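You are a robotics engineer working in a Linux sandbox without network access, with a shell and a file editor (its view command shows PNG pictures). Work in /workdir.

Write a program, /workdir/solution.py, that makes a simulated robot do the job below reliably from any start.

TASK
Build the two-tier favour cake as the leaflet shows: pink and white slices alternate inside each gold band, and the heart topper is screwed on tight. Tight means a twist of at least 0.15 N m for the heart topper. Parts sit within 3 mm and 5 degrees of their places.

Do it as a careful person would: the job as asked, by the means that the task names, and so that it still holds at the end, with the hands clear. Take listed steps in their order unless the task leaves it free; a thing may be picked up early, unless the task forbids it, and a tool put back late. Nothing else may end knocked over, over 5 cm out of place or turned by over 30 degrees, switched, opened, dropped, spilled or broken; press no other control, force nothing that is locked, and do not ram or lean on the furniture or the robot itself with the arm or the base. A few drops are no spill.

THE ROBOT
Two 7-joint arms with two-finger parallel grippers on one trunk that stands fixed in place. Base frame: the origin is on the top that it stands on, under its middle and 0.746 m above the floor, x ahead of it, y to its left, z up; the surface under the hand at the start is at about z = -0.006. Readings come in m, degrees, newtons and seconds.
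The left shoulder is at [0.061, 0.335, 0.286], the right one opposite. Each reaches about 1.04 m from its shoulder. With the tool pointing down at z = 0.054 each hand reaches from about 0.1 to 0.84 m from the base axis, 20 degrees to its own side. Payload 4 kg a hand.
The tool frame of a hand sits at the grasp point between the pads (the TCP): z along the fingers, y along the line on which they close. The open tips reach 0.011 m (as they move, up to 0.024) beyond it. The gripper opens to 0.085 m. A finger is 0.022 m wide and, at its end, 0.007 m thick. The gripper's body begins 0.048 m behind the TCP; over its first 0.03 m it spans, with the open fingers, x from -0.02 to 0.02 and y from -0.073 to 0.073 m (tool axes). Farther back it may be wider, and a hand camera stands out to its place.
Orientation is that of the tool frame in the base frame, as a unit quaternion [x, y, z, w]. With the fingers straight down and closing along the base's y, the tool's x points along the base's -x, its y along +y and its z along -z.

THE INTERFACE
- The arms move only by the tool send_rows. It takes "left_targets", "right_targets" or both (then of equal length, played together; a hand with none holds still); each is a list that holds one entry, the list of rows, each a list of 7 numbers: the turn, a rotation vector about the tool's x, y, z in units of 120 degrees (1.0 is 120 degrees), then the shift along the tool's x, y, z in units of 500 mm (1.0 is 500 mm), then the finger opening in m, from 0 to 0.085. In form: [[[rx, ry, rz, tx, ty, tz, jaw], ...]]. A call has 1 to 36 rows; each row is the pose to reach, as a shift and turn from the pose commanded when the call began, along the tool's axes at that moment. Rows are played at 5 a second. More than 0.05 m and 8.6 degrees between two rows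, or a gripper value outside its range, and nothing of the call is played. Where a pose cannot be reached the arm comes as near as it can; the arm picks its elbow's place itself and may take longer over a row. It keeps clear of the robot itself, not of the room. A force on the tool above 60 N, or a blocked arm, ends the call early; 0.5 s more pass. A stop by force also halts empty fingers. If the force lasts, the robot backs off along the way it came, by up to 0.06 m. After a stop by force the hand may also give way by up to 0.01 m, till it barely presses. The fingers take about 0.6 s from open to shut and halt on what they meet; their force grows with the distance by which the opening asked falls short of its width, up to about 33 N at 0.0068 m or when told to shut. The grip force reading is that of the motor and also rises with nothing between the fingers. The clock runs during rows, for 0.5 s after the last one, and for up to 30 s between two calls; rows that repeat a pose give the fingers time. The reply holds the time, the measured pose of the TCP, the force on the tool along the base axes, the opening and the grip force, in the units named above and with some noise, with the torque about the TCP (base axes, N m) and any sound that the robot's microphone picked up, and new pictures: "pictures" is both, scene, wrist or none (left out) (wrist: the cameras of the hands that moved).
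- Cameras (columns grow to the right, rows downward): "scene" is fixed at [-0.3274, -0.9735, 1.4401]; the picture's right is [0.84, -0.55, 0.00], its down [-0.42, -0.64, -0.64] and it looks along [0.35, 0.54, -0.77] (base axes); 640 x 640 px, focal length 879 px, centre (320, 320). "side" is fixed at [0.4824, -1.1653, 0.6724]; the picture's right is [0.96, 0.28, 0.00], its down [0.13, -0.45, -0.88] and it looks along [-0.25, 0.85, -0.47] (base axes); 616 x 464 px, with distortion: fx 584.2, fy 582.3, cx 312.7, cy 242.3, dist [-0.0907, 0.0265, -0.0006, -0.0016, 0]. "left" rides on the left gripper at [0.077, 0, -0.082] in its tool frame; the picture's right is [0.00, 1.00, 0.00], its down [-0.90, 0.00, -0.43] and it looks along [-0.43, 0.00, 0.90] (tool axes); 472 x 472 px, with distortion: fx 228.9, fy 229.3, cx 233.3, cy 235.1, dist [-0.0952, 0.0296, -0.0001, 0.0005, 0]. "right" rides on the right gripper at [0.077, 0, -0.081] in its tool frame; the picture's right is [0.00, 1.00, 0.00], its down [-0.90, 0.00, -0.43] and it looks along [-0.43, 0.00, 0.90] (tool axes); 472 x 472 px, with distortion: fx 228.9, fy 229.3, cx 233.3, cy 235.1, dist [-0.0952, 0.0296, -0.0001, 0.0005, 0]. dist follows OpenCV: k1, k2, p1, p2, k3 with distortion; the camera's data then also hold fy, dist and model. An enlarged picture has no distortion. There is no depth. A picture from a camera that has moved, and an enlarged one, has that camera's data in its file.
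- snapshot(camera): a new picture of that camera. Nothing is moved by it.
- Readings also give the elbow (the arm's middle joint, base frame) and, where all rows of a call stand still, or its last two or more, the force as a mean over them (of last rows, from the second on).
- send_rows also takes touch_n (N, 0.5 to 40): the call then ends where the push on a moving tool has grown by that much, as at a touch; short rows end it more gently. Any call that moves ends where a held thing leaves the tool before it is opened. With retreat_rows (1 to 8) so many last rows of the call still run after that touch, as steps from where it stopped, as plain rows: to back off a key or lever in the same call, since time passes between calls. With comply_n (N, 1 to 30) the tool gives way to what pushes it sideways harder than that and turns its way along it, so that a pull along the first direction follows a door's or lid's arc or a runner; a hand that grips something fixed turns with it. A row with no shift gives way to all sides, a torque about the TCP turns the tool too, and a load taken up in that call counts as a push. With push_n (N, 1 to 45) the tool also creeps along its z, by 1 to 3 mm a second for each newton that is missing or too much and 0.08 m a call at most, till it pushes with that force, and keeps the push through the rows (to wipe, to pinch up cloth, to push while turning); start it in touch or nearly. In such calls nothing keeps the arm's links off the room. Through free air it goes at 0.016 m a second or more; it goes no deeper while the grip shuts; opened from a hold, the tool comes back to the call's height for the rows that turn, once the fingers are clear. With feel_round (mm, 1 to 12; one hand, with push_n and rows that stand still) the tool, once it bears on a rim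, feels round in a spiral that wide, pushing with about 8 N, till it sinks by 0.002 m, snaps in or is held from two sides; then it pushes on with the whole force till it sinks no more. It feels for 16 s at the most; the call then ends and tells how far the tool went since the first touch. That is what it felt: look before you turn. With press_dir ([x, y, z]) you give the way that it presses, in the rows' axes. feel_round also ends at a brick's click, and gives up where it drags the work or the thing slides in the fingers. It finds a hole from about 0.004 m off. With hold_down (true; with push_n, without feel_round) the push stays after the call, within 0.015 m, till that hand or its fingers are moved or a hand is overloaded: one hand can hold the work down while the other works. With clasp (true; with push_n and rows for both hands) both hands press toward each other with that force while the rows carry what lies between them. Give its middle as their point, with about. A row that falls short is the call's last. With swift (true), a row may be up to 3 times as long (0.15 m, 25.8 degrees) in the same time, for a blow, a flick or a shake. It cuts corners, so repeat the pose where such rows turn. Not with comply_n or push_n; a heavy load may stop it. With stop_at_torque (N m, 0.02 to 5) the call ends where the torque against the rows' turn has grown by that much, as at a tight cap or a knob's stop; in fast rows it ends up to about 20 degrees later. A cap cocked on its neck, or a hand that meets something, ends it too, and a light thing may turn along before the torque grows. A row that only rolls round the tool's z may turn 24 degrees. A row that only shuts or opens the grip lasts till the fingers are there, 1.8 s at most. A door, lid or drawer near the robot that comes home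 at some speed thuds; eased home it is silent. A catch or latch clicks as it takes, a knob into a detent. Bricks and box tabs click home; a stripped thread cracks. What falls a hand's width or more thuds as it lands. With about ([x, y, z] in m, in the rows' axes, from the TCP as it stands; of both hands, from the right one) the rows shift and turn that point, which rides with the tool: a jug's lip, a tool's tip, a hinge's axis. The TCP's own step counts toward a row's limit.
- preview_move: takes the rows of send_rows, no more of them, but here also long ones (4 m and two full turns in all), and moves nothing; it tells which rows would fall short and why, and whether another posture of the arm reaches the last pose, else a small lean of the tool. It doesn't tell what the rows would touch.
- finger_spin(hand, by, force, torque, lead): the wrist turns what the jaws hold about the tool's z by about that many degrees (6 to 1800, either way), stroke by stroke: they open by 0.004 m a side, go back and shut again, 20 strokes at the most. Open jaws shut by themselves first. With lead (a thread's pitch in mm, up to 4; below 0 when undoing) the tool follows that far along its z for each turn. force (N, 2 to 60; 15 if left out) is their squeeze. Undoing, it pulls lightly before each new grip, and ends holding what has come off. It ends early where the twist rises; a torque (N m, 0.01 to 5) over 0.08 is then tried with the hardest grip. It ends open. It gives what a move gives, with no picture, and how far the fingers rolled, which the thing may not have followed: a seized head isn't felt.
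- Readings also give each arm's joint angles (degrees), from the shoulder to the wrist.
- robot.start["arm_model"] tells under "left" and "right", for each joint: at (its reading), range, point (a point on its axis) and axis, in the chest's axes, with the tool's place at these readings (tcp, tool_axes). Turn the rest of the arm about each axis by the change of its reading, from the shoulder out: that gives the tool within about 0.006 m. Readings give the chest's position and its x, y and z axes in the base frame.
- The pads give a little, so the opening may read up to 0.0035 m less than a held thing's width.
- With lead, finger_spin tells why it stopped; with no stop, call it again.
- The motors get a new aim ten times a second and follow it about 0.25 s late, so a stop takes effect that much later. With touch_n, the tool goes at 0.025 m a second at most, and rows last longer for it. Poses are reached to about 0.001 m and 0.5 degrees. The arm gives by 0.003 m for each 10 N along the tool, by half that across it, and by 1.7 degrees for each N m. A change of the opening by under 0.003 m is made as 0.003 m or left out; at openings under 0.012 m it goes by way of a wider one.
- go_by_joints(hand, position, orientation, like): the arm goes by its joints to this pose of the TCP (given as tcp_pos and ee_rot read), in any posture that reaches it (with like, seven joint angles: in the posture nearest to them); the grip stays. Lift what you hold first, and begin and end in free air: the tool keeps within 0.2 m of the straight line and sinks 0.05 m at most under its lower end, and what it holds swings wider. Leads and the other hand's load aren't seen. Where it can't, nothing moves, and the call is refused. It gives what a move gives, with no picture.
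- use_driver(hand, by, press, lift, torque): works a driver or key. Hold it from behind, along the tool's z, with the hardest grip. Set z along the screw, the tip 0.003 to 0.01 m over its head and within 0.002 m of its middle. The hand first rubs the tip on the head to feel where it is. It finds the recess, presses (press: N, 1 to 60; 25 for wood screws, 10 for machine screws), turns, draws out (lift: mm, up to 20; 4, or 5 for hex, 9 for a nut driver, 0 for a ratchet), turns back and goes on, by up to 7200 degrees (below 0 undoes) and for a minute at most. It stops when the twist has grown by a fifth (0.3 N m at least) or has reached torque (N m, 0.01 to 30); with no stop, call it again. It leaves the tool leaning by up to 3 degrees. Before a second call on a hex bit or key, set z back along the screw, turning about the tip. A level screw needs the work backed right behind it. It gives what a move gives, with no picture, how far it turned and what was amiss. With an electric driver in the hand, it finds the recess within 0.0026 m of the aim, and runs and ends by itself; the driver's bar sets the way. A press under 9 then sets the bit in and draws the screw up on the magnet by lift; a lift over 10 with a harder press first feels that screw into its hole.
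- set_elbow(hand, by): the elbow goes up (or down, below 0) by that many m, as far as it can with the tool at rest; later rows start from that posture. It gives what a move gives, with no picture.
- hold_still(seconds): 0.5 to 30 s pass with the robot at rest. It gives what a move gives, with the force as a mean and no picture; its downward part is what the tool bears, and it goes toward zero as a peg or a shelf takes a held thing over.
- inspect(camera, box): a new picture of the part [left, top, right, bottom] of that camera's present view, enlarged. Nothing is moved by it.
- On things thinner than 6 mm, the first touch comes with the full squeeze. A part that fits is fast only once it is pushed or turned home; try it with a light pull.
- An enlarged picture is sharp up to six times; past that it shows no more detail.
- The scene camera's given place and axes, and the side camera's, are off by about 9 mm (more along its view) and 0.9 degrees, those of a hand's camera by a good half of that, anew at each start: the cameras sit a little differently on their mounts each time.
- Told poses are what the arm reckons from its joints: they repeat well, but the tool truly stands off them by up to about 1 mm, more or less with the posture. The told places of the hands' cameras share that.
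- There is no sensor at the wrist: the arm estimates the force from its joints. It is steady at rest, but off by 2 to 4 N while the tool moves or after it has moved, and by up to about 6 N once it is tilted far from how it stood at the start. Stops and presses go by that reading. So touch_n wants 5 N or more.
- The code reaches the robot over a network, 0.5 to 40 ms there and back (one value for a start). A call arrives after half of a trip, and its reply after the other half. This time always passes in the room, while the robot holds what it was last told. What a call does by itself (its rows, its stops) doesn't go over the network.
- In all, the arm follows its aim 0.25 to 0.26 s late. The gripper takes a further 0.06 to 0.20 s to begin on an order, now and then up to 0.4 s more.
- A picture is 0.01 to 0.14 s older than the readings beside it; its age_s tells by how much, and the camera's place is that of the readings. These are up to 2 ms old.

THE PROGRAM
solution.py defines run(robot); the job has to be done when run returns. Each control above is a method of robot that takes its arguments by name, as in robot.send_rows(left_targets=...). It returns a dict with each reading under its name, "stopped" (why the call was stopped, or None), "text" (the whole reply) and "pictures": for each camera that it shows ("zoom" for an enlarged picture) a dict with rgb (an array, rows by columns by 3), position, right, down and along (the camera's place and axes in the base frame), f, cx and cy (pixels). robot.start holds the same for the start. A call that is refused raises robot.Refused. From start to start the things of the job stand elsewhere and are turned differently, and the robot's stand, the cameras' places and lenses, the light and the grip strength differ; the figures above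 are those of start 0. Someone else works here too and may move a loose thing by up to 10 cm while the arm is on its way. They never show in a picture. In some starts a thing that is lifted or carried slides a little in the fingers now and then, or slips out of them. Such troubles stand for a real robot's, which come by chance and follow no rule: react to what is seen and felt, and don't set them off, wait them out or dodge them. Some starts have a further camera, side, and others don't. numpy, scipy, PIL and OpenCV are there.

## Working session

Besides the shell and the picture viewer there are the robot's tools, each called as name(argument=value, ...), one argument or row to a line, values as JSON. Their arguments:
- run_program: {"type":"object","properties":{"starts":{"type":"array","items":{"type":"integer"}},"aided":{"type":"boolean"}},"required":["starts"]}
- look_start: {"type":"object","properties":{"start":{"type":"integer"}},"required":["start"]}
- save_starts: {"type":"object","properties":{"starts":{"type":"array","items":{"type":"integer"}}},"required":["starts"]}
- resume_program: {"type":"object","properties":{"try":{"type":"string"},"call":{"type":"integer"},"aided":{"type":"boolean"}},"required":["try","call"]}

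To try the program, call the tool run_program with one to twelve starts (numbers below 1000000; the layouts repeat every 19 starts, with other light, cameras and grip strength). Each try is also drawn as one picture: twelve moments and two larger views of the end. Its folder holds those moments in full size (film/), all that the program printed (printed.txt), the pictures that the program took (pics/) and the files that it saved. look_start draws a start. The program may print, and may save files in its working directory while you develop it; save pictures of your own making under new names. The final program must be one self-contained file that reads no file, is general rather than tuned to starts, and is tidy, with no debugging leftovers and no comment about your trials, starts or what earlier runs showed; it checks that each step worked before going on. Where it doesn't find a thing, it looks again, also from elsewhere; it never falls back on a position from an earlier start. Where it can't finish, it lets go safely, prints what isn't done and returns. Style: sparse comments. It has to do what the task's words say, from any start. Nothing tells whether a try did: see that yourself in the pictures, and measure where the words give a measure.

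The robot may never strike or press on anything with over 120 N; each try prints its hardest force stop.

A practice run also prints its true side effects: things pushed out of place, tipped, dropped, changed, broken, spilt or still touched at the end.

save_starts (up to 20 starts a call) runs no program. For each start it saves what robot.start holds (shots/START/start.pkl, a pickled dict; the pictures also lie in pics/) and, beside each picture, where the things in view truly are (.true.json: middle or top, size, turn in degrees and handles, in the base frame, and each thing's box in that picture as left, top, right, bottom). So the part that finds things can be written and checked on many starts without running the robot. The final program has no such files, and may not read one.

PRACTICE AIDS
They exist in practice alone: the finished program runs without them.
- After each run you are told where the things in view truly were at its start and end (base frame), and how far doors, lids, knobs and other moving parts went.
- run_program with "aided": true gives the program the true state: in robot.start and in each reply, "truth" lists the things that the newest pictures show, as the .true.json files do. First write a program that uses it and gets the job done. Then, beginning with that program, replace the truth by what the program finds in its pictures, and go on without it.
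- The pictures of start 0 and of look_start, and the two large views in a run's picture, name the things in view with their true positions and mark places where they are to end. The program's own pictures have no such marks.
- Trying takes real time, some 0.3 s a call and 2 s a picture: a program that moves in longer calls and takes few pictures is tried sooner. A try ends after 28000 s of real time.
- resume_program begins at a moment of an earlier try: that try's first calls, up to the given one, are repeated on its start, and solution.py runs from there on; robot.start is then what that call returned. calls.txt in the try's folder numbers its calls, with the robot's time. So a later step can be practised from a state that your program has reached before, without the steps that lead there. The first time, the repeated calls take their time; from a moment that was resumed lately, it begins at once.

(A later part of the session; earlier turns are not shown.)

```bash
cd /workdir/dev && ls && wc -l src/*.py && cat src/a_geometry.py src/b_vision.py
```

```text
a.txt
b.txt
base.py
build.py
cal0.pkl
cal1.pkl
cal12.pkl
cal13.pkl
cal17.pkl
cal2.pkl
cal3.pkl
cal4.pkl
cal5.pkl
cal6.pkl
cal7.pkl
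cal9.pkl
dbg.py
ed.py
eyes0.pkl
eyes1.pkl
g1.py
g2.py
g3.py
geo.py
hook.py
lg.sh
lib.py
mont.py
rp.py
scenes_a.png
scenes_b.png
src
src_024
src_026
t.py
t1.py
t2.py
t3.py
t4.py
t5.py
t6.py
t7.py
tb.py
tp.py
truth.py
v.png
v0.png
v1.png
v12.png
v13.png
v17.png
v2.png
v3.png
v4.png
v5.png
v6.png
v7.png
v9.png
v_left.png
v_right.png
x.py
x1.py
x2.py
  313 src/a_geometry.py
  420 src/b_vision.py
  180 src/c_arm.py
   90 src/d_plan.py
  638 src/e_job.py
 1641 total
"""Builds the two-tier favour cake, guided by the two hand cameras."""
from collections import Counter
from contextlib import suppress
from dataclasses import dataclass, replace
from functools import cache
from itertools import islice, product

import cv2
import numpy as np
from scipy import ndimage
from scipy.optimize import linear_sum_assignment
from scipy.spatial.transform import Rotation

MM = 0.001
DEG = np.pi / 180
UP = np.array([0.0, 0.0, 1.0])


# ---------------------------------------------------------------- poses

def pose(p=(0, 0, 0), rot=(0, 0, 0)):
    T = np.eye(4)
    T[:3, :3] = Rotation.from_rotvec(rot).as_matrix()
    T[:3, 3] = p
    return T


def shift(x=0.0, y=0.0, z=0.0):
    return pose((x, y, z))


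def spin(angle):
    return pose(rot=(0, 0, angle))


def inv(T):
    out = np.eye(4)
    out[:3, :3] = T[:3, :3].T
    out[:3, 3] = -T[:3, :3].T @ T[:3, 3]
    return out


def apply(T, points):
    return np.asarray(points) @ T[:3, :3].T + T[:3, 3]


def rotvec(T):
    return Rotation.from_matrix(T[:3, :3]).as_rotvec()


def heading(T):
    return np.arctan2(T[1, 0], T[0, 0])


def lean(T):
    return np.arccos(np.clip(T[2, 2], -1, 1))


def wrap(angle, period=2 * np.pi):
    return (angle + period / 2) % period - period / 2


def apart(A, B):
    return np.linalg.norm(A[:2, 3] - B[:2, 3])


def unit(v):
    return v / np.linalg.norm(v, axis=-1, keepdims=True)


def circle(radius, count):
    a = np.arange(count) * 2 * np.pi / count
    return radius * np.stack([np.cos(a), np.sin(a)], 1)


def at_height(xy, z):
    return np.c_[xy, np.full(len(xy), z)]


# ---------------------------------------------------------------- shapes

TOP, SIDE, FOOT, STRIPE = range(4)


class Shape:
    """Convex blocks, for hiding and clearance, and the edges that a camera sees of them."""

    def __init__(self):
        self.blocks = []
        self.cloud = np.zeros((0, 3))
        self.edges = np.zeros((0, 13))  # point, tangent, the two faces' normals, sort
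        self.barrels = []

    def block(self, polygon, z0, z1, frame=np.eye(4)):
        polygon = np.asarray(polygon, float)
        side = np.roll(polygon, -1, 0) - polygon
        normals = at_height(unit(np.c_[side[:, 1], -side[:, 0]]), 0)
        offsets = np.r_[(normals[:, :2] * polygon).sum(1), z1, -z0]
        turned = np.vstack([normals, UP, -UP]) @ frame[:3, :3].T
        self.blocks.append(np.c_[turned, -offsets - turned @ frame[:3, 3]])
        levels = np.linspace(z0, z1, 2 + int((z1 - z0) / (12 * MM)))
        outline = np.vstack([polygon, (polygon + side / 2)[np.linalg.norm(side, axis=1) > 15 * MM]])
        self.cloud = np.vstack([self.cloud] + [apply(frame, at_height(outline, z)) for z in levels])
        return normals

    def box(self, x, y, z):
        self.block([(x[0], y[0]), (x[1], y[0]), (x[1], y[1]), (x[0], y[1])], *z)
        return self

    def add_edges(self, points, tangents, face_a, face_b, sort, frame=np.eye(4)):
        turned = [np.broadcast_to(v, points.shape) @ frame[:3, :3].T for v in (tangents, face_a, face_b)]
        rows = np.column_stack([apply(frame, points), *turned, np.full(len(points), sort)])
        self.edges = np.vstack([self.edges, rows])

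    def rim(self, radius, z, sort, face=UP, hole=False):
        out = at_height(circle(-1.0 if hole else 1.0, int(20 + radius / MM)), 0)
        points = out * (-radius if hole else radius) + z * UP
        self.add_edges(points, np.cross(UP, out), face, out, sort)

    def prism(self, polygon, z0, z1, frame=np.eye(4), sorts=(TOP, FOOT), stripe=None):
        polygon = np.asarray(polygon, float)
        normals = self.block(polygon, z0, z1, frame)
        for a, b, out, before in zip(polygon, np.roll(polygon, -1, 0), normals, np.roll(normals, 1, 0)):
            count = max(2, int(np.linalg.norm(b - a) / (2.2 * MM)))
            xy = a + (b - a) * (np.arange(count)[:, None] + 0.5) / count
            along = np.cross(UP, out)
            self.add_edges(at_height(xy, z1), along, UP, out, sorts[0], frame)
            self.add_edges(at_height(xy, z0), along, -UP, out, sorts[1], frame)
            if stripe:
                self.add_edges(at_height(xy[::2], stripe[0]) + 0.3 * MM * out, -along, out, out, STRIPE)
                self.add_edges(at_height(xy[1::2], stripe[1]), along, out, out, STRIPE)
            if out @ before < 0.7 and z1 - z0 > 10 * MM:
                points = np.r_[a, 0] + np.linspace(z0 + 2 * MM, z1 - 2 * MM, 10)[:, None] * UP
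                self.add_edges(points, UP, out, before, SIDE, frame)
        return self

    def cylinder(self, radius, z0, z1, hole=0.0, foot=True, top=TOP):
        outer = circle(radius, 12 if radius < 20 * MM else 24 if hole else 32)
        if hole:
            inner = outer * (hole + 0.15 * MM) / radius
            for i in range(len(outer)):
                self.block([inner[i - 1], outer[i - 1], outer[i], inner[i]], z0, z1)
        else:
            self.block(outer, z0, z1)
        for r in {radius, hole} - {0.0}:
            self.rim(r, z1, top, UP, r == hole)
            if foot:
                self.rim(r, z0, FOOT, -UP, r == hole)
        if z1 - z0 > 12 * MM and radius < 20 * MM:
            self.barrels.append((radius, z0, z1))
        self.cloud = np.unique(self.cloud, axis=0)
        return self

    def outline(self, eye):
        """The edges that face a camera at eye: points, tangents and sorts."""
        e = self.edges
        sight = unit(eye - e[:, :3])
        a, b = (sight * e[:, 6:9]).sum(1), (sight * e[:, 9:12]).sum(1)
        bore = (e[:, :2] * e[:, 9:11]).sum(1) < 0
        keep = np.maximum(a, b) > np.where(bore, 0, np.take([0.05, 0.08, 0.08, 0.08], e[:, 12].astype(int)))
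        rows = [e[keep][:, [0, 1, 2, 3, 4, 5, 12]]]
        for radius, z0, z1 in self.barrels:
            distance = np.hypot(eye[0], eye[1])
            if distance > 1.5 * radius:
                for sign in (-1, 1):
                    angle = np.arctan2(eye[1], eye[0]) + sign * np.arccos(radius / distance)
                    line = np.tile([radius * np.cos(angle), radius * np.sin(angle), 0, 0, 0, 1, SIDE],
                                   (int((z1 - z0) / (3.5 * MM)), 1))
                    line[:, 2] = np.linspace(z0 + 2 * MM, z1 - 2 * MM, len(line))
                    rows.append(line)
        rows = np.vstack(rows)
        return rows[:, :3], rows[:, 3:6], rows[:, 6]


class Solids:
    """Shapes at their poses, to test sight lines and clearance against."""

    def __init__(self, placed):
        blocks = [block @ inv(T) for shape, T in placed for block in shape.blocks]
        self.planes = np.vstack(blocks) if blocks else np.array([[0, 0, 1.0, 10.0]])
        self.first = np.cumsum([0] + [len(b) for b in blocks[:-1]])

    def distance(self, points):
        outside = points @ self.planes[:, :3].T + self.planes[:, 3]
        return np.maximum.reduceat(outside, self.first, axis=1).min(1)

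    def hide(self, points, eye):
        sight = eye - points
        start = points + 1.5 * MM * unit(sight)
        outside = start @ self.planes[:, :3].T + self.planes[:, 3] + 0.2 * MM
        rate = sight @ self.planes[:, :3].T + 1e-12
        t = -outside / rate
        enter = np.maximum.reduceat(np.where(rate < 0, t, 0), self.first, axis=1)
        leave = np.minimum.reduceat(np.where(rate > 0, t, 1), self.first, axis=1)
        return (enter < leave).any(1)


@dataclass(eq=False)
class Kind:
    name: str
    shape: Shape
    height: float  # of the face that it is known by
    radius: float  # of its footprint
    period: float  # the turn after which it looks the same; 0 if round


ROD_TOP = 153 * MM
THREAD_LENGTH = 11 * MM
ROSE_HEIGHT = 16 * MM


def slice_kind(name, outer, tip_width, half_angle, height, rose_at, rose_radius):
    angles = np.linspace(-half_angle, half_angle, 7)
    arc = outer * np.stack([np.cos(angles), np.sin(angles)], 1)
    polygon = np.vstack([(13 * MM, -tip_width / 2), arc, (13 * MM, tip_width / 2)]) - (rose_at, 0)
    shape = Shape().prism(polygon, 0, height, stripe=(0.62 * height, 0.8 * height))
    shape.block(circle(rose_radius + 0.2 * MM, 12), height, height + ROSE_HEIGHT)
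    kind = Kind(name, shape, height, 0.85 * np.linalg.norm(polygon, axis=1).mean(), 2 * np.pi)
    kind.rose_at, kind.rose_radius = rose_at, rose_radius
    return kind


def pillar_kind(name, height):
    return Kind(name, Shape().cylinder(12 * MM, 0, height, hole=4.5 * MM), height, 12 * MM, 0)


def band_kind(name, inner, outer, height):
    return Kind(name, Shape().cylinder(outer, 0, height, hole=inner), height, (inner + outer) / 2, 0)


def topper_kind():
    half = np.array([(2, 21), (14, 32.5), (16.6, 36.3), (17.5, 40.5), (16.5, 44.5), (13.9, 47.4), (10.1, 48.9),
                     (6.2, 48.7)]) * MM
    shape = Shape().cylinder(13.45 * MM, 0, 16 * MM)
    shape.prism(np.vstack([half, half[::-1] * (-1, 1)]), -2.9 * MM, 2.9 * MM, pose(rot=(np.pi / 2, 0, 0)),
                sorts=(SIDE, SIDE))
    shape.edges = shape.edges[(abs(shape.edges[:, 0]) > 6 * MM) | (shape.edges[:, 2] < 45 * MM)]
    return Kind("heart topper", shape, 48.5 * MM, 15 * MM, np.pi)


BOARD = Kind("cake board", Shape().cylinder(92 * MM, 0, 12 * MM, foot=False)
             .cylinder(80.6 * MM, 12 * MM, 16 * MM, foot=False)
             .cylinder(3.8 * MM, 16 * MM, ROD_TOP - 1 * MM, foot=False, top=FOOT), 16 * MM, 92 * MM, 0)
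PLATE = Kind("tier plate", Shape().cylinder(62 * MM, 0, 5 * MM, foot=False)
             .cylinder(52.8 * MM, 5 * MM, 8 * MM, foot=False)
             .cylinder(12 * MM, 8 * MM, 23 * MM, hole=4.5 * MM, foot=False), 8 * MM, 62 * MM, 0)
LONG_PILLAR = pillar_kind("long pillar", 66 * MM)
SHORT_PILLAR = pillar_kind("short pillar", 36 * MM)
LARGE_BAND = band_kind("large band", 81.7 * MM, 84.5 * MM, 20 * MM)
SMALL_BAND = band_kind("small band", 53.8 * MM, 56.6 * MM, 18 * MM)
LARGE_SLICE = slice_kind("large slice", 79.5 * MM, 9.9 * MM, 22.2 * DEG, 42 * MM, 53.5 * MM, 11 * MM)
SMALL_SLICE = slice_kind("small slice", 51.5 * MM, 14.2 * MM, 29.55 * DEG, 32 * MM, 34.8 * MM, 9.4 * MM)
TOPPER = topper_kind()
SLICES = (LARGE_SLICE, SMALL_SLICE)
BANDS = (LARGE_BAND, SMALL_BAND)
PILLARS = (LONG_PILLAR, SHORT_PILLAR)
KINDS = (BOARD, PLATE, *BANDS, *SLICES, *PILLARS, TOPPER)


@dataclass(eq=False)
class Part:
    kind: Kind
    T: np.ndarray
    colour: str = ""
    match: float = 0.0
    in_hand: bool = False

    def __str__(self):
        return f"{self.colour} {self.kind.name}".strip()

    def lies(self):
        return lean(self.T) > 30 * DEG

    def leans(self):
        return lean(self.T) > 3 * DEG


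def resting(kind, down):
    """The pose, about the origin, in which a part lies on the table with that direction of its own pointing down."""
    T = pose(rot=Rotation.align_vectors([-UP], [unit(np.array(down, float))])[0].as_rotvec())
    cloud = apply(T, kind.shape.cloud)
    return shift(*-cloud[:, :2].mean(0), -cloud[:, 2].min()) @ T


def ways_to_lie(kind):
    if kind in SLICES:
        return [resting(kind, down) for down in (*kind.shape.blocks[0][[0, 7], :3], (1, 0, 0))]
    if kind is TOPPER:
        return [resting(kind, (np.sin(roll * DEG), np.cos(roll * DEG), tip))
                for roll, tip in ((0, 0), (0, 0.3), (22, 0.1), (-22, 0.1), (45, 0), (-45, 0), (75, -0.1), (-75, -0.1))]
    return [resting(kind, (1, 0, 0))] if kind in PILLARS else []


def tip_reach(opening):
    return np.sqrt((57.1 * MM) ** 2 - (opening / 2 - 5 * MM) ** 2) - 32.4 * MM


@cache
def hand_shape(opening, spare=0.0, wrist=True):
    """The hand in the tool frame; without the wrist, just what its own camera sees of it."""
    shape, tip, y = Shape(), tip_reach(opening) / MM, opening / MM / 2
    boxes = [((-20, 20), (-40, 40), (-80, -48))]
    for s in (-1, 1):
        boxes += [((-11, 11), (s * y, s * (y + 7.2)), (tip - 40, tip)),
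                  ((-11, 11), (s * y, s * (y + 14.5)), (tip - 40, tip - 6.5)),
                  ((-14, 14), (s * min(y, 20), s * (y + 30)), (tip - 52, tip - 35)),
                  ((-20, 20), (s * min(y, 20), s * min(y + 53, 76)), (-80, tip - 50))]
    if wrist:
        boxes += [((-55, 97), (-28, 28), (-115, -82)), ((-40, 40), (-42, 42), (-115, -80)),
                  ((-55, 85), (-56, 56), (-330, -115))]
    for box in boxes:
        shape.box(*(np.sort(box) * MM + (-spare, spare)))
    return shape


# ---------------------------------------------------------------- seeing

class View:
    """A picture of a hand camera, aimed by that hand's calibration."""

    def __init__(self, picture, mount, eye, opening):
        self.image = cv2.GaussianBlur(picture["rgb"].astype(np.float32), (0, 0), 0.8) + 12
        self.size = np.array(self.image.shape[1::-1])
        self.focal = np.array([picture["f"], picture.get("fy", picture["f"])])
        self.centre = np.array([picture["cx"], picture["cy"]]) - 0.5
        self.dist = picture.get("dist", np.zeros(5))
        self.tool = camera_pose(picture) @ inv(mount)
        self.gripper = (hand_shape(round(opening, 3), 1.3 * MM, wrist=False), self.tool)
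        self.aim(mount @ eye)

    def aim(self, mount):
        self.T = self.tool @ mount
        self.eye = self.T[:3, 3]

    def project(self, points):
        q = (points - self.eye) @ self.T[:3, :3]
        x, y = q[:, :2].T / np.maximum(q[:, 2], 1e-3)
        k1, k2, p1, p2, k3 = self.dist
        r = x * x + y * y
        gain = 1 + r * (k1 + r * (k2 + r * k3))
        bent = [x * gain + 2 * p1 * x * y + p2 * (r + 2 * x * x), y * gain + p1 * (r + 2 * y * y) + 2 * p2 * x * y]
        return np.stack(bent, 1) * self.focal + self.centre

    def within(self, uv, margin=4):
        return ((uv > margin) & (uv < self.size - 1 - margin)).all(-1)

    def sample(self, uv):
        uv = np.clip(uv, -10, 5000).astype(np.float32)
        return cv2.remap(self.image, uv[..., 0], uv[..., 1], cv2.INTER_LINEAR, borderMode=cv2.BORDER_REPLICATE)

    def solids(self, parts):
        return Solids([self.gripper] + [(p.kind.shape, p.T) for p in parts])

    def sees(self, points, solids):
        return self.within(self.project(points)) & ~solids.hide(points, self.eye)

    def colours(self, points):
        return np.log(self.sample(self.project(points)[None])[0])

    def colour(self, points):
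        return np.median(self.colours(points), axis=0)

    def scale(self, point):
        return self.focal[0] / max((point - self.eye) @ self.T[:3, 2], 0.03)
< truncated lines 436-534 >
..._mm, shift_mm, rise_mm, 0, 0, turn if part.kind.period else 0


def table_colour(view, table):
    x, y = np.meshgrid(np.arange(0.08, 0.5, 0.012), np.arange(-0.5, 0.5, 0.012))
    points = at_height(np.c_[x.ravel(), y.ravel()], table)
    points = points[view.sees(points, view.solids([]))]
    colours = view.colours(points)
    tint = colours - colours.mean(1, keepdims=True)
    grey = colours[np.linalg.norm(tint - np.median(tint, axis=0), axis=1) < 0.06]
    return np.percentile(grey, 35, axis=0) if len(grey) else np.median(colours, axis=0)


def colour_name(c):
    """Names a colour given in log units against the table's."""
    red, blue = c[0] - c[1], c[2] - c[1]
    if red > 0.55 and blue < 0.35 * red:
        return "red"
    if blue < -0.15 and red > 0.05 and red - blue > 0.27:
        return "gold"
    if red > 0.28 and blue > 0.1 * red:
        return "pink"
    return "white" if c.mean() > 0.04 else "grey"


def colour_of(view, part, table_shade):
    """The part's colour if it is one that its kind comes in, else None."""
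    kind = part.kind

    def name(points):
        points = apply(part.T, points)
        points = points[view.sees(points, view.solids([]))]
        return colour_name(view.colour(points) - table_shade) if len(points) else None

    if kind in SLICES:
        top = kind.shape.edges[kind.shape.edges[:, 12] == TOP]
        face = view.colour(apply(part.T, top[:, :3] - 2.5 * MM * top[:, 9:12])) - table_shade
        rose = view.colour(apply(part.T, at_height(circle(4 * MM, 8), kind.height + 12 * MM))) - table_shade
        if (face - rose).mean() < 0.2 or face[0] < 0:
            return None
        return "white" if rose[0] - rose[1] > face[0] - face[1] + 0.1 else "pink"
    if kind in PILLARS:
        wanted = "white" if kind is LONG_PILLAR else "pink"
        return wanted if name(at_height(circle(8.5 * MM, 16), kind.height)) == wanted else None
    if kind in BANDS:
        return "gold" if name(at_height(circle(kind.radius, 40), kind.height)) == "gold" else None
    if kind is TOPPER:
        return "red" if name(np.array([(x, 0, 42 * MM) for x in (-9 * MM, -5 * MM, 5 * MM, 9 * MM)])) == "red" else None
    return "white" if name(at_height(circle(0.7 * kind.radius, 24), kind.height)) == "white" else None


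CELL = 1.5 * MM


def guesses(view, kind, table, table_shade):
    """Poses at which the view suggests an upright part of that kind."""
    ahead = view.eye[:2] + 0.25 * view.eye[2] * unit(view.T[:2, 2] + 1e-9)
    span, pad = int(min(1.15 * view.eye[2], 0.42) / CELL), 70
    grid = np.stack(np.mgrid[-span:span, -span:span], -1) * CELL + ahead

    def level(height):
        """The view laid flat at that height, as red, green and blue against the table's, and where it holds."""
        uv = view.project(at_height(grid.reshape(-1, 2), table + height)).reshape(grid.shape)
        flat = cv2.GaussianBlur(np.log(view.sample(uv)), (0, 0), 0.6) - table_shade.astype(np.float32)
        return *flat.transpose(2, 0, 1), view.within(uv).astype(np.float32)

    def gold(height):
        red, green, blue, valid = level(height)
        return np.pad(np.clip((green - blue) / 0.4, 0, 1) * np.clip(red / 0.3 + 1, 0, 1) * valid, pad)

    def correlate(image, offsets, weights=1.0):
        total = np.zeros(grid.shape[:2], np.float32)
        for (i, j), w in zip(np.round(offsets / CELL).astype(int) + pad, np.broadcast_to(weights, len(offsets))):
            total += np.float32(w) * image[i:i + 2 * span, j:j + 2 * span]
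        return total / len(offsets)

    angles = np.arange(0, kind.period, 7.5 * DEG) if kind in SLICES else np.zeros(1)
    if kind in BANDS:
        rim = gold(kind.height)
        scores = [correlate(rim, circle(kind.radius, 60)) - 0.5 * correlate(rim, circle(kind.radius - 15 * MM, 30))]
    elif kind is TOPPER:
        red, green, blue, valid = level(39 * MM)
        heart = np.pad(np.clip((red - np.maximum(green, blue) - 0.3) / 0.5, 0, 1) * (red > -0.8) * valid, pad)
        scores = [0.6 * correlate(heart, circle(2 * MM, 6)) + 0.6 * correlate(gold(14 * MM), circle(9 * MM, 12)) - 0.1]
    else:
        red, _, _, valid = level(kind.height)
        gradient = np.stack(np.gradient(red))
        gradient *= valid / np.maximum(np.hypot(*gradient), 0.04)
        gx, gy = np.pad(gradient[0], pad), np.pad(gradient[1], pad)
        e = kind.shape.edges
        e = e[(e[:, 12] == TOP) & (abs(e[:, 2] - kind.height) < 5 * MM)]
        e = e[::max(1, len(e) // 30)]
        scores = [correlate(gx, e[:, :2] @ turn, -(e[:, 9:11] @ turn)[:, 0])
                  + correlate(gy, e[:, :2] @ turn, -(e[:, 9:11] @ turn)[:, 1])
                  for turn in (spin(a)[:2, :2].T for a in angles)]
    scores = np.array(scores)
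    best = scores.max(0) * (grid[..., 0] > -0.02) * (grid[..., 0] < 0.66)
    peaks = np.argwhere((best == ndimage.maximum_filter(best, 15)) & (best > (0.3 if kind.radius > 0.05 else 0.55)))
    peaks = sorted(peaks, key=lambda ij: -best[tuple(ij)])[:16 if kind in SLICES + PILLARS else 3]
    return [shift(*grid[i, j], table) @ spin(angles[scores[:, i, j].argmax()] + extra)
            for i, j in peaks for extra in np.arange(8 if kind is TOPPER else 1) * np.pi / 8]


def overlap(a, b):
    """Whether two parts would fill the same space."""
    lower, upper = sorted((a, b), key=lambda p: p.T[2, 3])
    small, large = sorted((a, b), key=lambda p: p.kind.radius)
    if a.leans() or b.leans():
        return Solids([(large.kind.shape, large.T)]).distance(apply(small.T, small.kind.shape.cloud)).min() < -5 * MM
    if upper.T[2, 3] - lower.T[2, 3] > max(lower.kind.height - 5 * MM, 10 * MM):
        return False
    if small.kind in BANDS:
        return a.kind is b.kind or large.kind not in BANDS and 10 * MM < apart(a.T, b.T) < large.kind.radius
    if large.kind in BANDS and apart(a.T, b.T) + 0.6 * small.kind.radius < large.kind.radius:
        return False
    return apart(a.T, b.T) < large.kind.radius + 0.3 * small.kind.radius


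def detect(view, table, kinds=KINDS, known=(), rise=0.7, least=0.7, hints=()):
    """The upright parts that the view shows on the table, beside the known ones."""
    table_shade = table_colour(view, table)
    known, found = list(known), []
    for kind in kinds:
        for T in [*hints, *guesses(view, kind, table, table_shade)]:
            part = Part(kind, T)
            part.colour = "gold" if kind in BANDS else colour_of(view, part, table_shade)
            if not part.colour or any(overlap(part, p) for p in known):
                continue
            part.match, shown = fit([view], [part], known, freedom(part, 4, rise, 15), (5, 4, 3, 2.5, 2, 1.5))
            part.colour = colour_of(view, part, table_shade)
            if part.colour and part.match > least and shown > 0.55 and abs(part.T[2, 3] - table) < 3 * rise * MM + 2 * MM:
                found.append(part)
    kept = []
    for part in sorted(found, key=lambda p: -p.match - 2 * p.kind.radius):
        if not any(overlap(part, p) for p in kept):
            kept.append(part)
    return kept


def tinted(colour, c):
    """How well colours, in log units against the table's, suit a part of that colour; 1 or more is well."""
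    red, green, blue = np.moveaxis(c, -1, 0)
    if colour == "white":
        return np.minimum(red, blue) / 0.08
    return np.minimum((red - green) / 0.2, (blue - green) / 0.03) if colour == "pink" else (red - blue) / 0.45


def detect_lying(view, table, kind, colour, known, area):
    """The best fits of a toppled part within that area, beside the known ones."""
    table_shade, solids, rests = table_colour(view, table), view.solids(known), ways_to_lie(kind)
    log = np.log(view.image)
    gx, gy = np.gradient(log, axis=1), np.gradient(log, axis=0)
    slopes = np.array([np.linalg.norm(gx * np.cos(a) + gy * np.sin(a), axis=2) for a in np.arange(8) * np.pi / 8])
    edgy = np.clip((slopes - np.roll(slopes, 4, 0)) / 0.04, 0, 1) * (slopes > 0.88 * slopes.max(0))
    edgy = ndimage.gaussian_filter(ndimage.maximum_filter(edgy, (1, 3, 3)), (0, 0.8, 0.8))
    edgy -= 0.5 * edgy.mean(0)

    spots = at_height(np.mgrid[0:0.62:0.003, -0.7:0.7:0.003].reshape(2, -1).T, table + 15 * MM)
    spots = spots[view.within(view.project(spots), 10) & (np.linalg.norm(spots - view.eye, axis=1) < 1.6 * view.eye[2])]
    u, v = np.round(view.project(spots)).astype(int).T
    spots = spots[ndimage.maximum_filter(tinted(colour, log - table_shade), 5)[v, u] > 1]
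    spots = spots[np.array([cv2.pointPolygonTest(area, xy, True) > -0.08 for xy in spots[:, :2].tolist()], bool)]
    tiles, trials = spots[:, :2] // 0.045 @ (100, 1), []
    for tile in (spots[tiles == number] for number in np.unique(tiles)):
        tile, scored = tile[view.sees(tile, solids)], []
        for rest, turn in product(rests if len(tile) > 8 else (), np.arange(36) * 10 * DEG):
            T = shift(*tile[:, :2].mean(0), table) @ spin(turn) @ rest
            points, tangents, _ = kind.shape.outline(apply(inv(T), view.eye))
            uv = view.project(apply(T, points))
            du, dv = (view.project(apply(T, points + 1e-4 * tangents)) - uv).T
            facing = np.round(np.arctan2(-du, dv) * 8 / np.pi).astype(int) % 8
            moves = view.project(tile) - view.project(tile.mean(0)[None])
            u, v = np.moveaxis(np.clip(np.round(uv + moves[:, None]), 0, view.size - 1).astype(int), -1, 0)
            scores = edgy[facing, v, u].mean(1)
            scored.append((scores.max(), shift(*tile[scores.argmax()] - tile.mean(0)) @ T))
        trials += sorted(scored, key=lambda s: -s[0])[:6]
    found = []
    for _, T in sorted(trials, key=lambda s: -s[0])[:24]:
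        part = Part(kind, T, colour)
        part.match, shown = fit([view], [part], known, freedom(part, 4, 1, 15), (5, 4, 3, 2.5, 2, 1.5))
        cloud = apply(part.T, kind.shape.cloud)
        suits = tinted(colour, view.colours((cloud + cloud.mean(0)) / 2) - table_shade) > 1
        if part.match > 0.68 and shown > 0.5 and suits.mean() > 0.4 and not any(overlap(part, p) for p in known):
            found.append(part)
    return sorted(found, key=lambda p: -p.match)[:3]


def detect_leaning(view, table, kind, colour, known):
    """The best fits of a band or plate that rests with one side on something."""
    table_shade, found = table_colour(view, table), []
    for tilt in (6 * DEG, 14 * DEG):
        middles = guesses(view, kind, table + kind.radius * np.sin(tilt), table_shade)
        for T, turn in product(middles, np.arange(8) * 45 * DEG):
            part = Part(kind, T @ spin(turn) @ pose(rot=(tilt, 0, 0)), colour)
            part.match, shown = fit([view], [part], known, (6, 6, 3, 4, 4, 0), (9, 7, 5, 4, 3, 2.5, 2, 1.5))
            if part.match > 0.75 and shown > 0.55 and colour_of(view, part, table_shade):
                found.append(part)
    return sorted(found, key=lambda p: -p.match)[:2]


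def agreed_parts(views, table):
    """What several views show alike, once the camera's unknown offset across the tool is taken out."""
    seen = [(v.tool[:2, :2], p) for v in views for p in detect(v, table, rise=6, least=0.55)]
    if not seen:
        return [], np.zeros(3)
    turns, xy = np.array([t for t, _ in seen]), np.array([p.T[:2, 3] for _, p in seen])
    alike = np.array([[str(p) == str(q) for _, q in seen] for _, p in seen])

    def closeness(offset):
        moved = xy + turns @ offset
        return alike * np.exp(-((moved - moved[:, None]) ** 2).sum(2) / (9 * MM) ** 2)

    offset = max(np.mgrid[-24:25, -24:25].reshape(2, -1).T * MM, key=lambda o: closeness(o).sum())
    near, parts = closeness(offset), []
    for i in np.argsort(-near.sum(1)):
        part = seen[i][1]
        part.T[:2, 3] = near[i] @ (xy + turns @ offset) / near[i].sum()
        if near[i].sum() > 1.3 and not any(overlap(part, p) for p in parts):
            parts.append(part)
    return parts, np.r_[offset, 0]


def calibrate(views, mount, table):
    """The camera's true seat on its hand, the table's height and the parts on it, adjusted together."""
    parts, offset = agreed_parts(views, table)
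    first_part, first_view = 7, 7 + 3 * len(parts)
    spread = np.r_[[6 * MM] * 3, [0.6 * DEG] * 3, 10 * MM, np.tile([20 * MM, 20 * MM, 20 * DEG], len(parts)),
                   np.tile([0.35 * MM] * 3 + [0.05 * DEG] * 3, len(views))]
    x = np.r_[offset @ mount[:3, :3], 0, 0, 0, table, np.zeros(len(spread) - 7)]
    mean = np.r_[np.zeros(6), x[6:]]
    before, tools = [shift(*p.T[:2, 3]) @ spin(heading(p.T)) for p in parts], [v.tool for v in views]
    for reach in (10, 10, 8, 8, 6, 5, 4, 3, 2.5, 2, 2, 1.5, 1.5, 1.5):
        for part, T, (dx, dy, turn) in zip(parts, before, x[first_part:first_view].reshape(-1, 3)):
            part.T = shift(dx, dy, x[6]) @ T @ spin(turn)
        H, g, hits = np.diag(spread ** -2.0), (mean - x) / spread ** 2, []
        for i, (view, slack) in enumerate(zip(views, x[first_view:].reshape(-1, 6))):
            view.tool = tools[i] @ pose(slack[:3], slack[3:])
            view.aim(mount @ pose(x[:3], x[3:6]))
            solids = view.solids(parts)
            for j, part in enumerate(parts):
                edges = Edges(view, part, solids, reach * MM)
                points, rate, error = edges.equations(part.T)
                J, k, n = np.zeros((len(points), len(x))), first_part + 3 * j, first_view + 6 * i
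                J[:, :6] = -motion_rows(points, rate, view.T)
                J[:, [k, k + 1, 6, k + 2]] = motion_rows(points, rate, shift(*part.T[:3, 3]))[:, [0, 1, 2, 5]]
                J[:, n:n + 6] = -motion_rows(points, rate, view.tool)
                H += J.T @ (J * edges.weight[:, None])
                g += J.T @ (edges.weight * error)
                hits += list(edges.hit[edges.sort == TOP])
        x += np.linalg.solve(H, g)
    return pose(x[:3], x[3:6]), x[6], parts, sum(hits) / max(len(hits), 500)


SLIDES = [pose((x * MM, 0, z * MM), (0, pitch * DEG, roll * DEG))
          for (x, z), pitch, roll in product(((0, 0), (4, 0), (-4, 0), (0, 4), (0, -4)), (0, -6, 6), (0, -7, 7))]


def fit_held(view, part, others):
    """The part as it sits in the hand; it counts as having slid only if that explains the view clearly better."""
    def merit(p):
        merits = Edges(view, p, view.solids(others + [p]), 1 * MM).merit
        return merits.sum() / max(len(merits), 15)

    still = replace(part, in_hand=True)
    still.match, _ = fit([view], [still], others, (0.4, 0.4, 0.3, 0.1, 0.15, 0.4), (2.5, 2, 1.5, 1, 1), view.tool)
    slides = SLIDES if part.kind in SLICES else SLIDES[::3]
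    trials = [replace(still, T=view.tool @ slide @ inv(view.tool) @ part.T) for slide in slides]
    for trial in trials:
        fit([view], [trial], others, (1, 0.3, 1, 0.2, 1.5, 3), (6, 5, 4, 3), view.tool)
        trial.match, _ = fit([view], [trial], others, (1, 0.3, 1, 0.2, 1, 3), (3, 2.5, 2, 1.5, 1, 1), view.tool, part.T)
    return max(trials + [still], key=lambda p: merit(p) + 0.06 * (p is still))
```

```bash
cd /workdir/dev && sed -n 1,130p src/b_vision.py
```

```text
# ---------------------------------------------------------------- seeing

class View:
    """A picture of a hand camera, aimed by that hand's calibration."""

    def __init__(self, picture, mount, eye, opening):
        self.image = cv2.GaussianBlur(picture["rgb"].astype(np.float32), (0, 0), 0.8) + 12
        self.size = np.array(self.image.shape[1::-1])
        self.focal = np.array([picture["f"], picture.get("fy", picture["f"])])
        self.centre = np.array([picture["cx"], picture["cy"]]) - 0.5
        self.dist = picture.get("dist", np.zeros(5))
        self.tool = camera_pose(picture) @ inv(mount)
        self.gripper = (hand_shape(round(opening, 3), 1.3 * MM, wrist=False), self.tool)
        self.aim(mount @ eye)

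    def aim(self, mount):
        self.T = self.tool @ mount
        self.eye = self.T[:3, 3]

    def project(self, points):
        q = (points - self.eye) @ self.T[:3, :3]
        x, y = q[:, :2].T / np.maximum(q[:, 2], 1e-3)
        k1, k2, p1, p2, k3 = self.dist
        r = x * x + y * y
        gain = 1 + r * (k1 + r * (k2 + r * k3))
        bent = [x * gain + 2 * p1 * x * y + p2 * (r + 2 * x * x), y * gain + p1 * (r + 2 * y * y) + 2 * p2 * x * y]
        return np.stack(bent, 1) * self.focal + self.centre

    def within(self, uv, margin=4):
        return ((uv > margin) & (uv < self.size - 1 - margin)).all(-1)

    def sample(self, uv):
        uv = np.clip(uv, -10, 5000).astype(np.float32)
        return cv2.remap(self.image, uv[..., 0], uv[..., 1], cv2.INTER_LINEAR, borderMode=cv2.BORDER_REPLICATE)

    def solids(self, parts):
        return Solids([self.gripper] + [(p.kind.shape, p.T) for p in parts])

    def sees(self, points, solids):
        return self.within(self.project(points)) & ~solids.hide(points, self.eye)

    def colours(self, points):
        return np.log(self.sample(self.project(points)[None])[0])

    def colour(self, points):
        return np.median(self.colours(points), axis=0)

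    def scale(self, point):
        return self.focal[0] / max((point - self.eye) @ self.T[:3, 2], 0.03)

    def nearest_edges(self, uv, normal, reach, falling):
        """Offset and strength of the likeliest edge along each normal; falling marks the colours that should drop."""
        steps = np.arange(-reach - 1.5, reach + 1.6, 0.5)
        line = uv[:, None] + normal[:, None] * steps[:, None]
        across = normal[:, None, ::-1] * (-1, 1)
        profile = np.mean([self.sample(line + k * across) for k in (-1.5, 0, 1.5)], axis=0)
        change = profile[:, 2:] - profile[:, :-2]
        slope, steps = np.linalg.norm(change, axis=2), steps[1:-1]
        peak = (slope[:, 1:-1] >= slope[:, :-2]) & (slope[:, 1:-1] > slope[:, 2:])
        wrong_way = (change * falling[:, None]).sum(2) > 0.25 * slope
        strength = slope / profile[:, 1:-1].mean(2)
        merit = (np.minimum(strength, 0.12) * np.where(wrong_way, 0.3, 1) * np.exp(-(steps / reach) ** 2))[:, 1:-1] * peak
        best, row = merit.argmax(1) + 1, np.arange(len(uv))
        a, b, c = slope[row, best - 1], slope[row, best], slope[row, best + 1]
        offset = steps[best] + np.clip(0.25 * (a - c) / np.minimum(a - 2 * b + c, -1e-9), -0.3, 0.3)
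        return offset, strength[row, best] * (merit.max(1) > 0) * np.where(wrong_way[row, best], 0.6, 1)


def camera_pose(picture):
    axes = np.array([picture["right"], picture["down"], picture["along"]]).T
    return pose(picture["position"], Rotation.from_matrix(axes).as_rotvec())


class Edges:
    """Where a view shows the edges of a part, searched within reach of where they should be."""

    def __init__(self, view, part, solids, reach):
        self.view, self.part = view, part
        local, tangents, sort = part.kind.shape.outline(apply(inv(part.T), view.eye))
        points = apply(part.T, local)
        seen = view.sees(points, solids)
        self.shown = seen[sort != FOOT].mean() if (sort != FOOT).any() else 0.0
        self.local, points, self.sort = local[seen], points[seen], sort[seen]
        self.target, self.normal = np.zeros((2, 0, 2))
        self.weight, self.hit, self.merit = np.zeros((3, 0))
        if not seen.any():
            return
        uv = view.project(points)
        along = view.project(points + 1e-4 * tangents[seen] @ part.T[:3, :3].T) - uv
        self.normal = unit(along[:, ::-1] * (-1, 1) + 1e-12)
        scale = view.scale(points.mean(0))
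        pixels = np.clip(reach * scale, 1.5, 40)
        lit = np.linalg.norm(apply(part.T, part.kind.height * UP) - view.tool[:3, 3]) > 50 * MM
        falling = np.c_[lit * (self.sort == TOP), {"white": 1, "pink": -1}.get(part.colour, 0) * (self.sort == STRIPE),
                        np.zeros(len(uv))]
        offset, strength = view.nearest_edges(uv, self.normal, pixels, falling)
        self.target = uv + offset[:, None] * self.normal
        noise = 0.4 + 0.1 * MM * scale
        self.weight = (np.clip(strength / 0.06, 0, 1) ** 2 / (1 + (3 * offset / pixels) ** 2) ** 2
                       * np.where(self.sort == FOOT, 1 if part.in_hand else 0.3, 1) / noise ** 2)
        self.merit = np.clip(strength / 0.05, 0, 1) / (1 + (offset / (0.7 + 0.15 * MM * scale)) ** 2)
        self.hit = (abs(offset) < 0.6 + 0.25 * MM * scale) & (strength > 0.025)

    def equations(self, T):
        """World points, how each edge's pixel moves with its point, and the pixel errors."""
        points = apply(T, self.local)
        uv = self.view.project(points)
        rate = [((self.view.project(points + 1e-5 * axis) - uv) * self.normal).sum(1) / 1e-5 for axis in np.eye(3)]
        return points, np.stack(rate, 1), ((self.target - uv) * self.normal).sum(1)


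def motion_rows(points, rate, frame):
    """How the pixel errors change with a small shift and turn in that frame."""
    return np.c_[rate @ frame[:3, :3], np.cross(points - frame[:3, 3], rate) @ frame[:3, :3]]


def fit(views, parts, others, spread, reaches, frame=None, anchor=None):
    """Moves the parts together onto their edges; returns the share of edges met and the share in view.

    spread is how far they may shift (mm) and turn (degrees) along the axes of frame."""
    frame = shift(*parts[0].T[:3, 3]) if frame is None else frame
    spread = np.maximum(np.array(spread) * np.repeat([MM, DEG], 3), 1e-7)
    before = [p.T for p in parts] if anchor is None else [anchor]
    away = inv(frame) @ parts[0].T @ inv(before[0]) @ frame
    x = np.r_[away[:3, 3], rotvec(away)]
    for reach in reaches:
        found = []
        for view in views:
```

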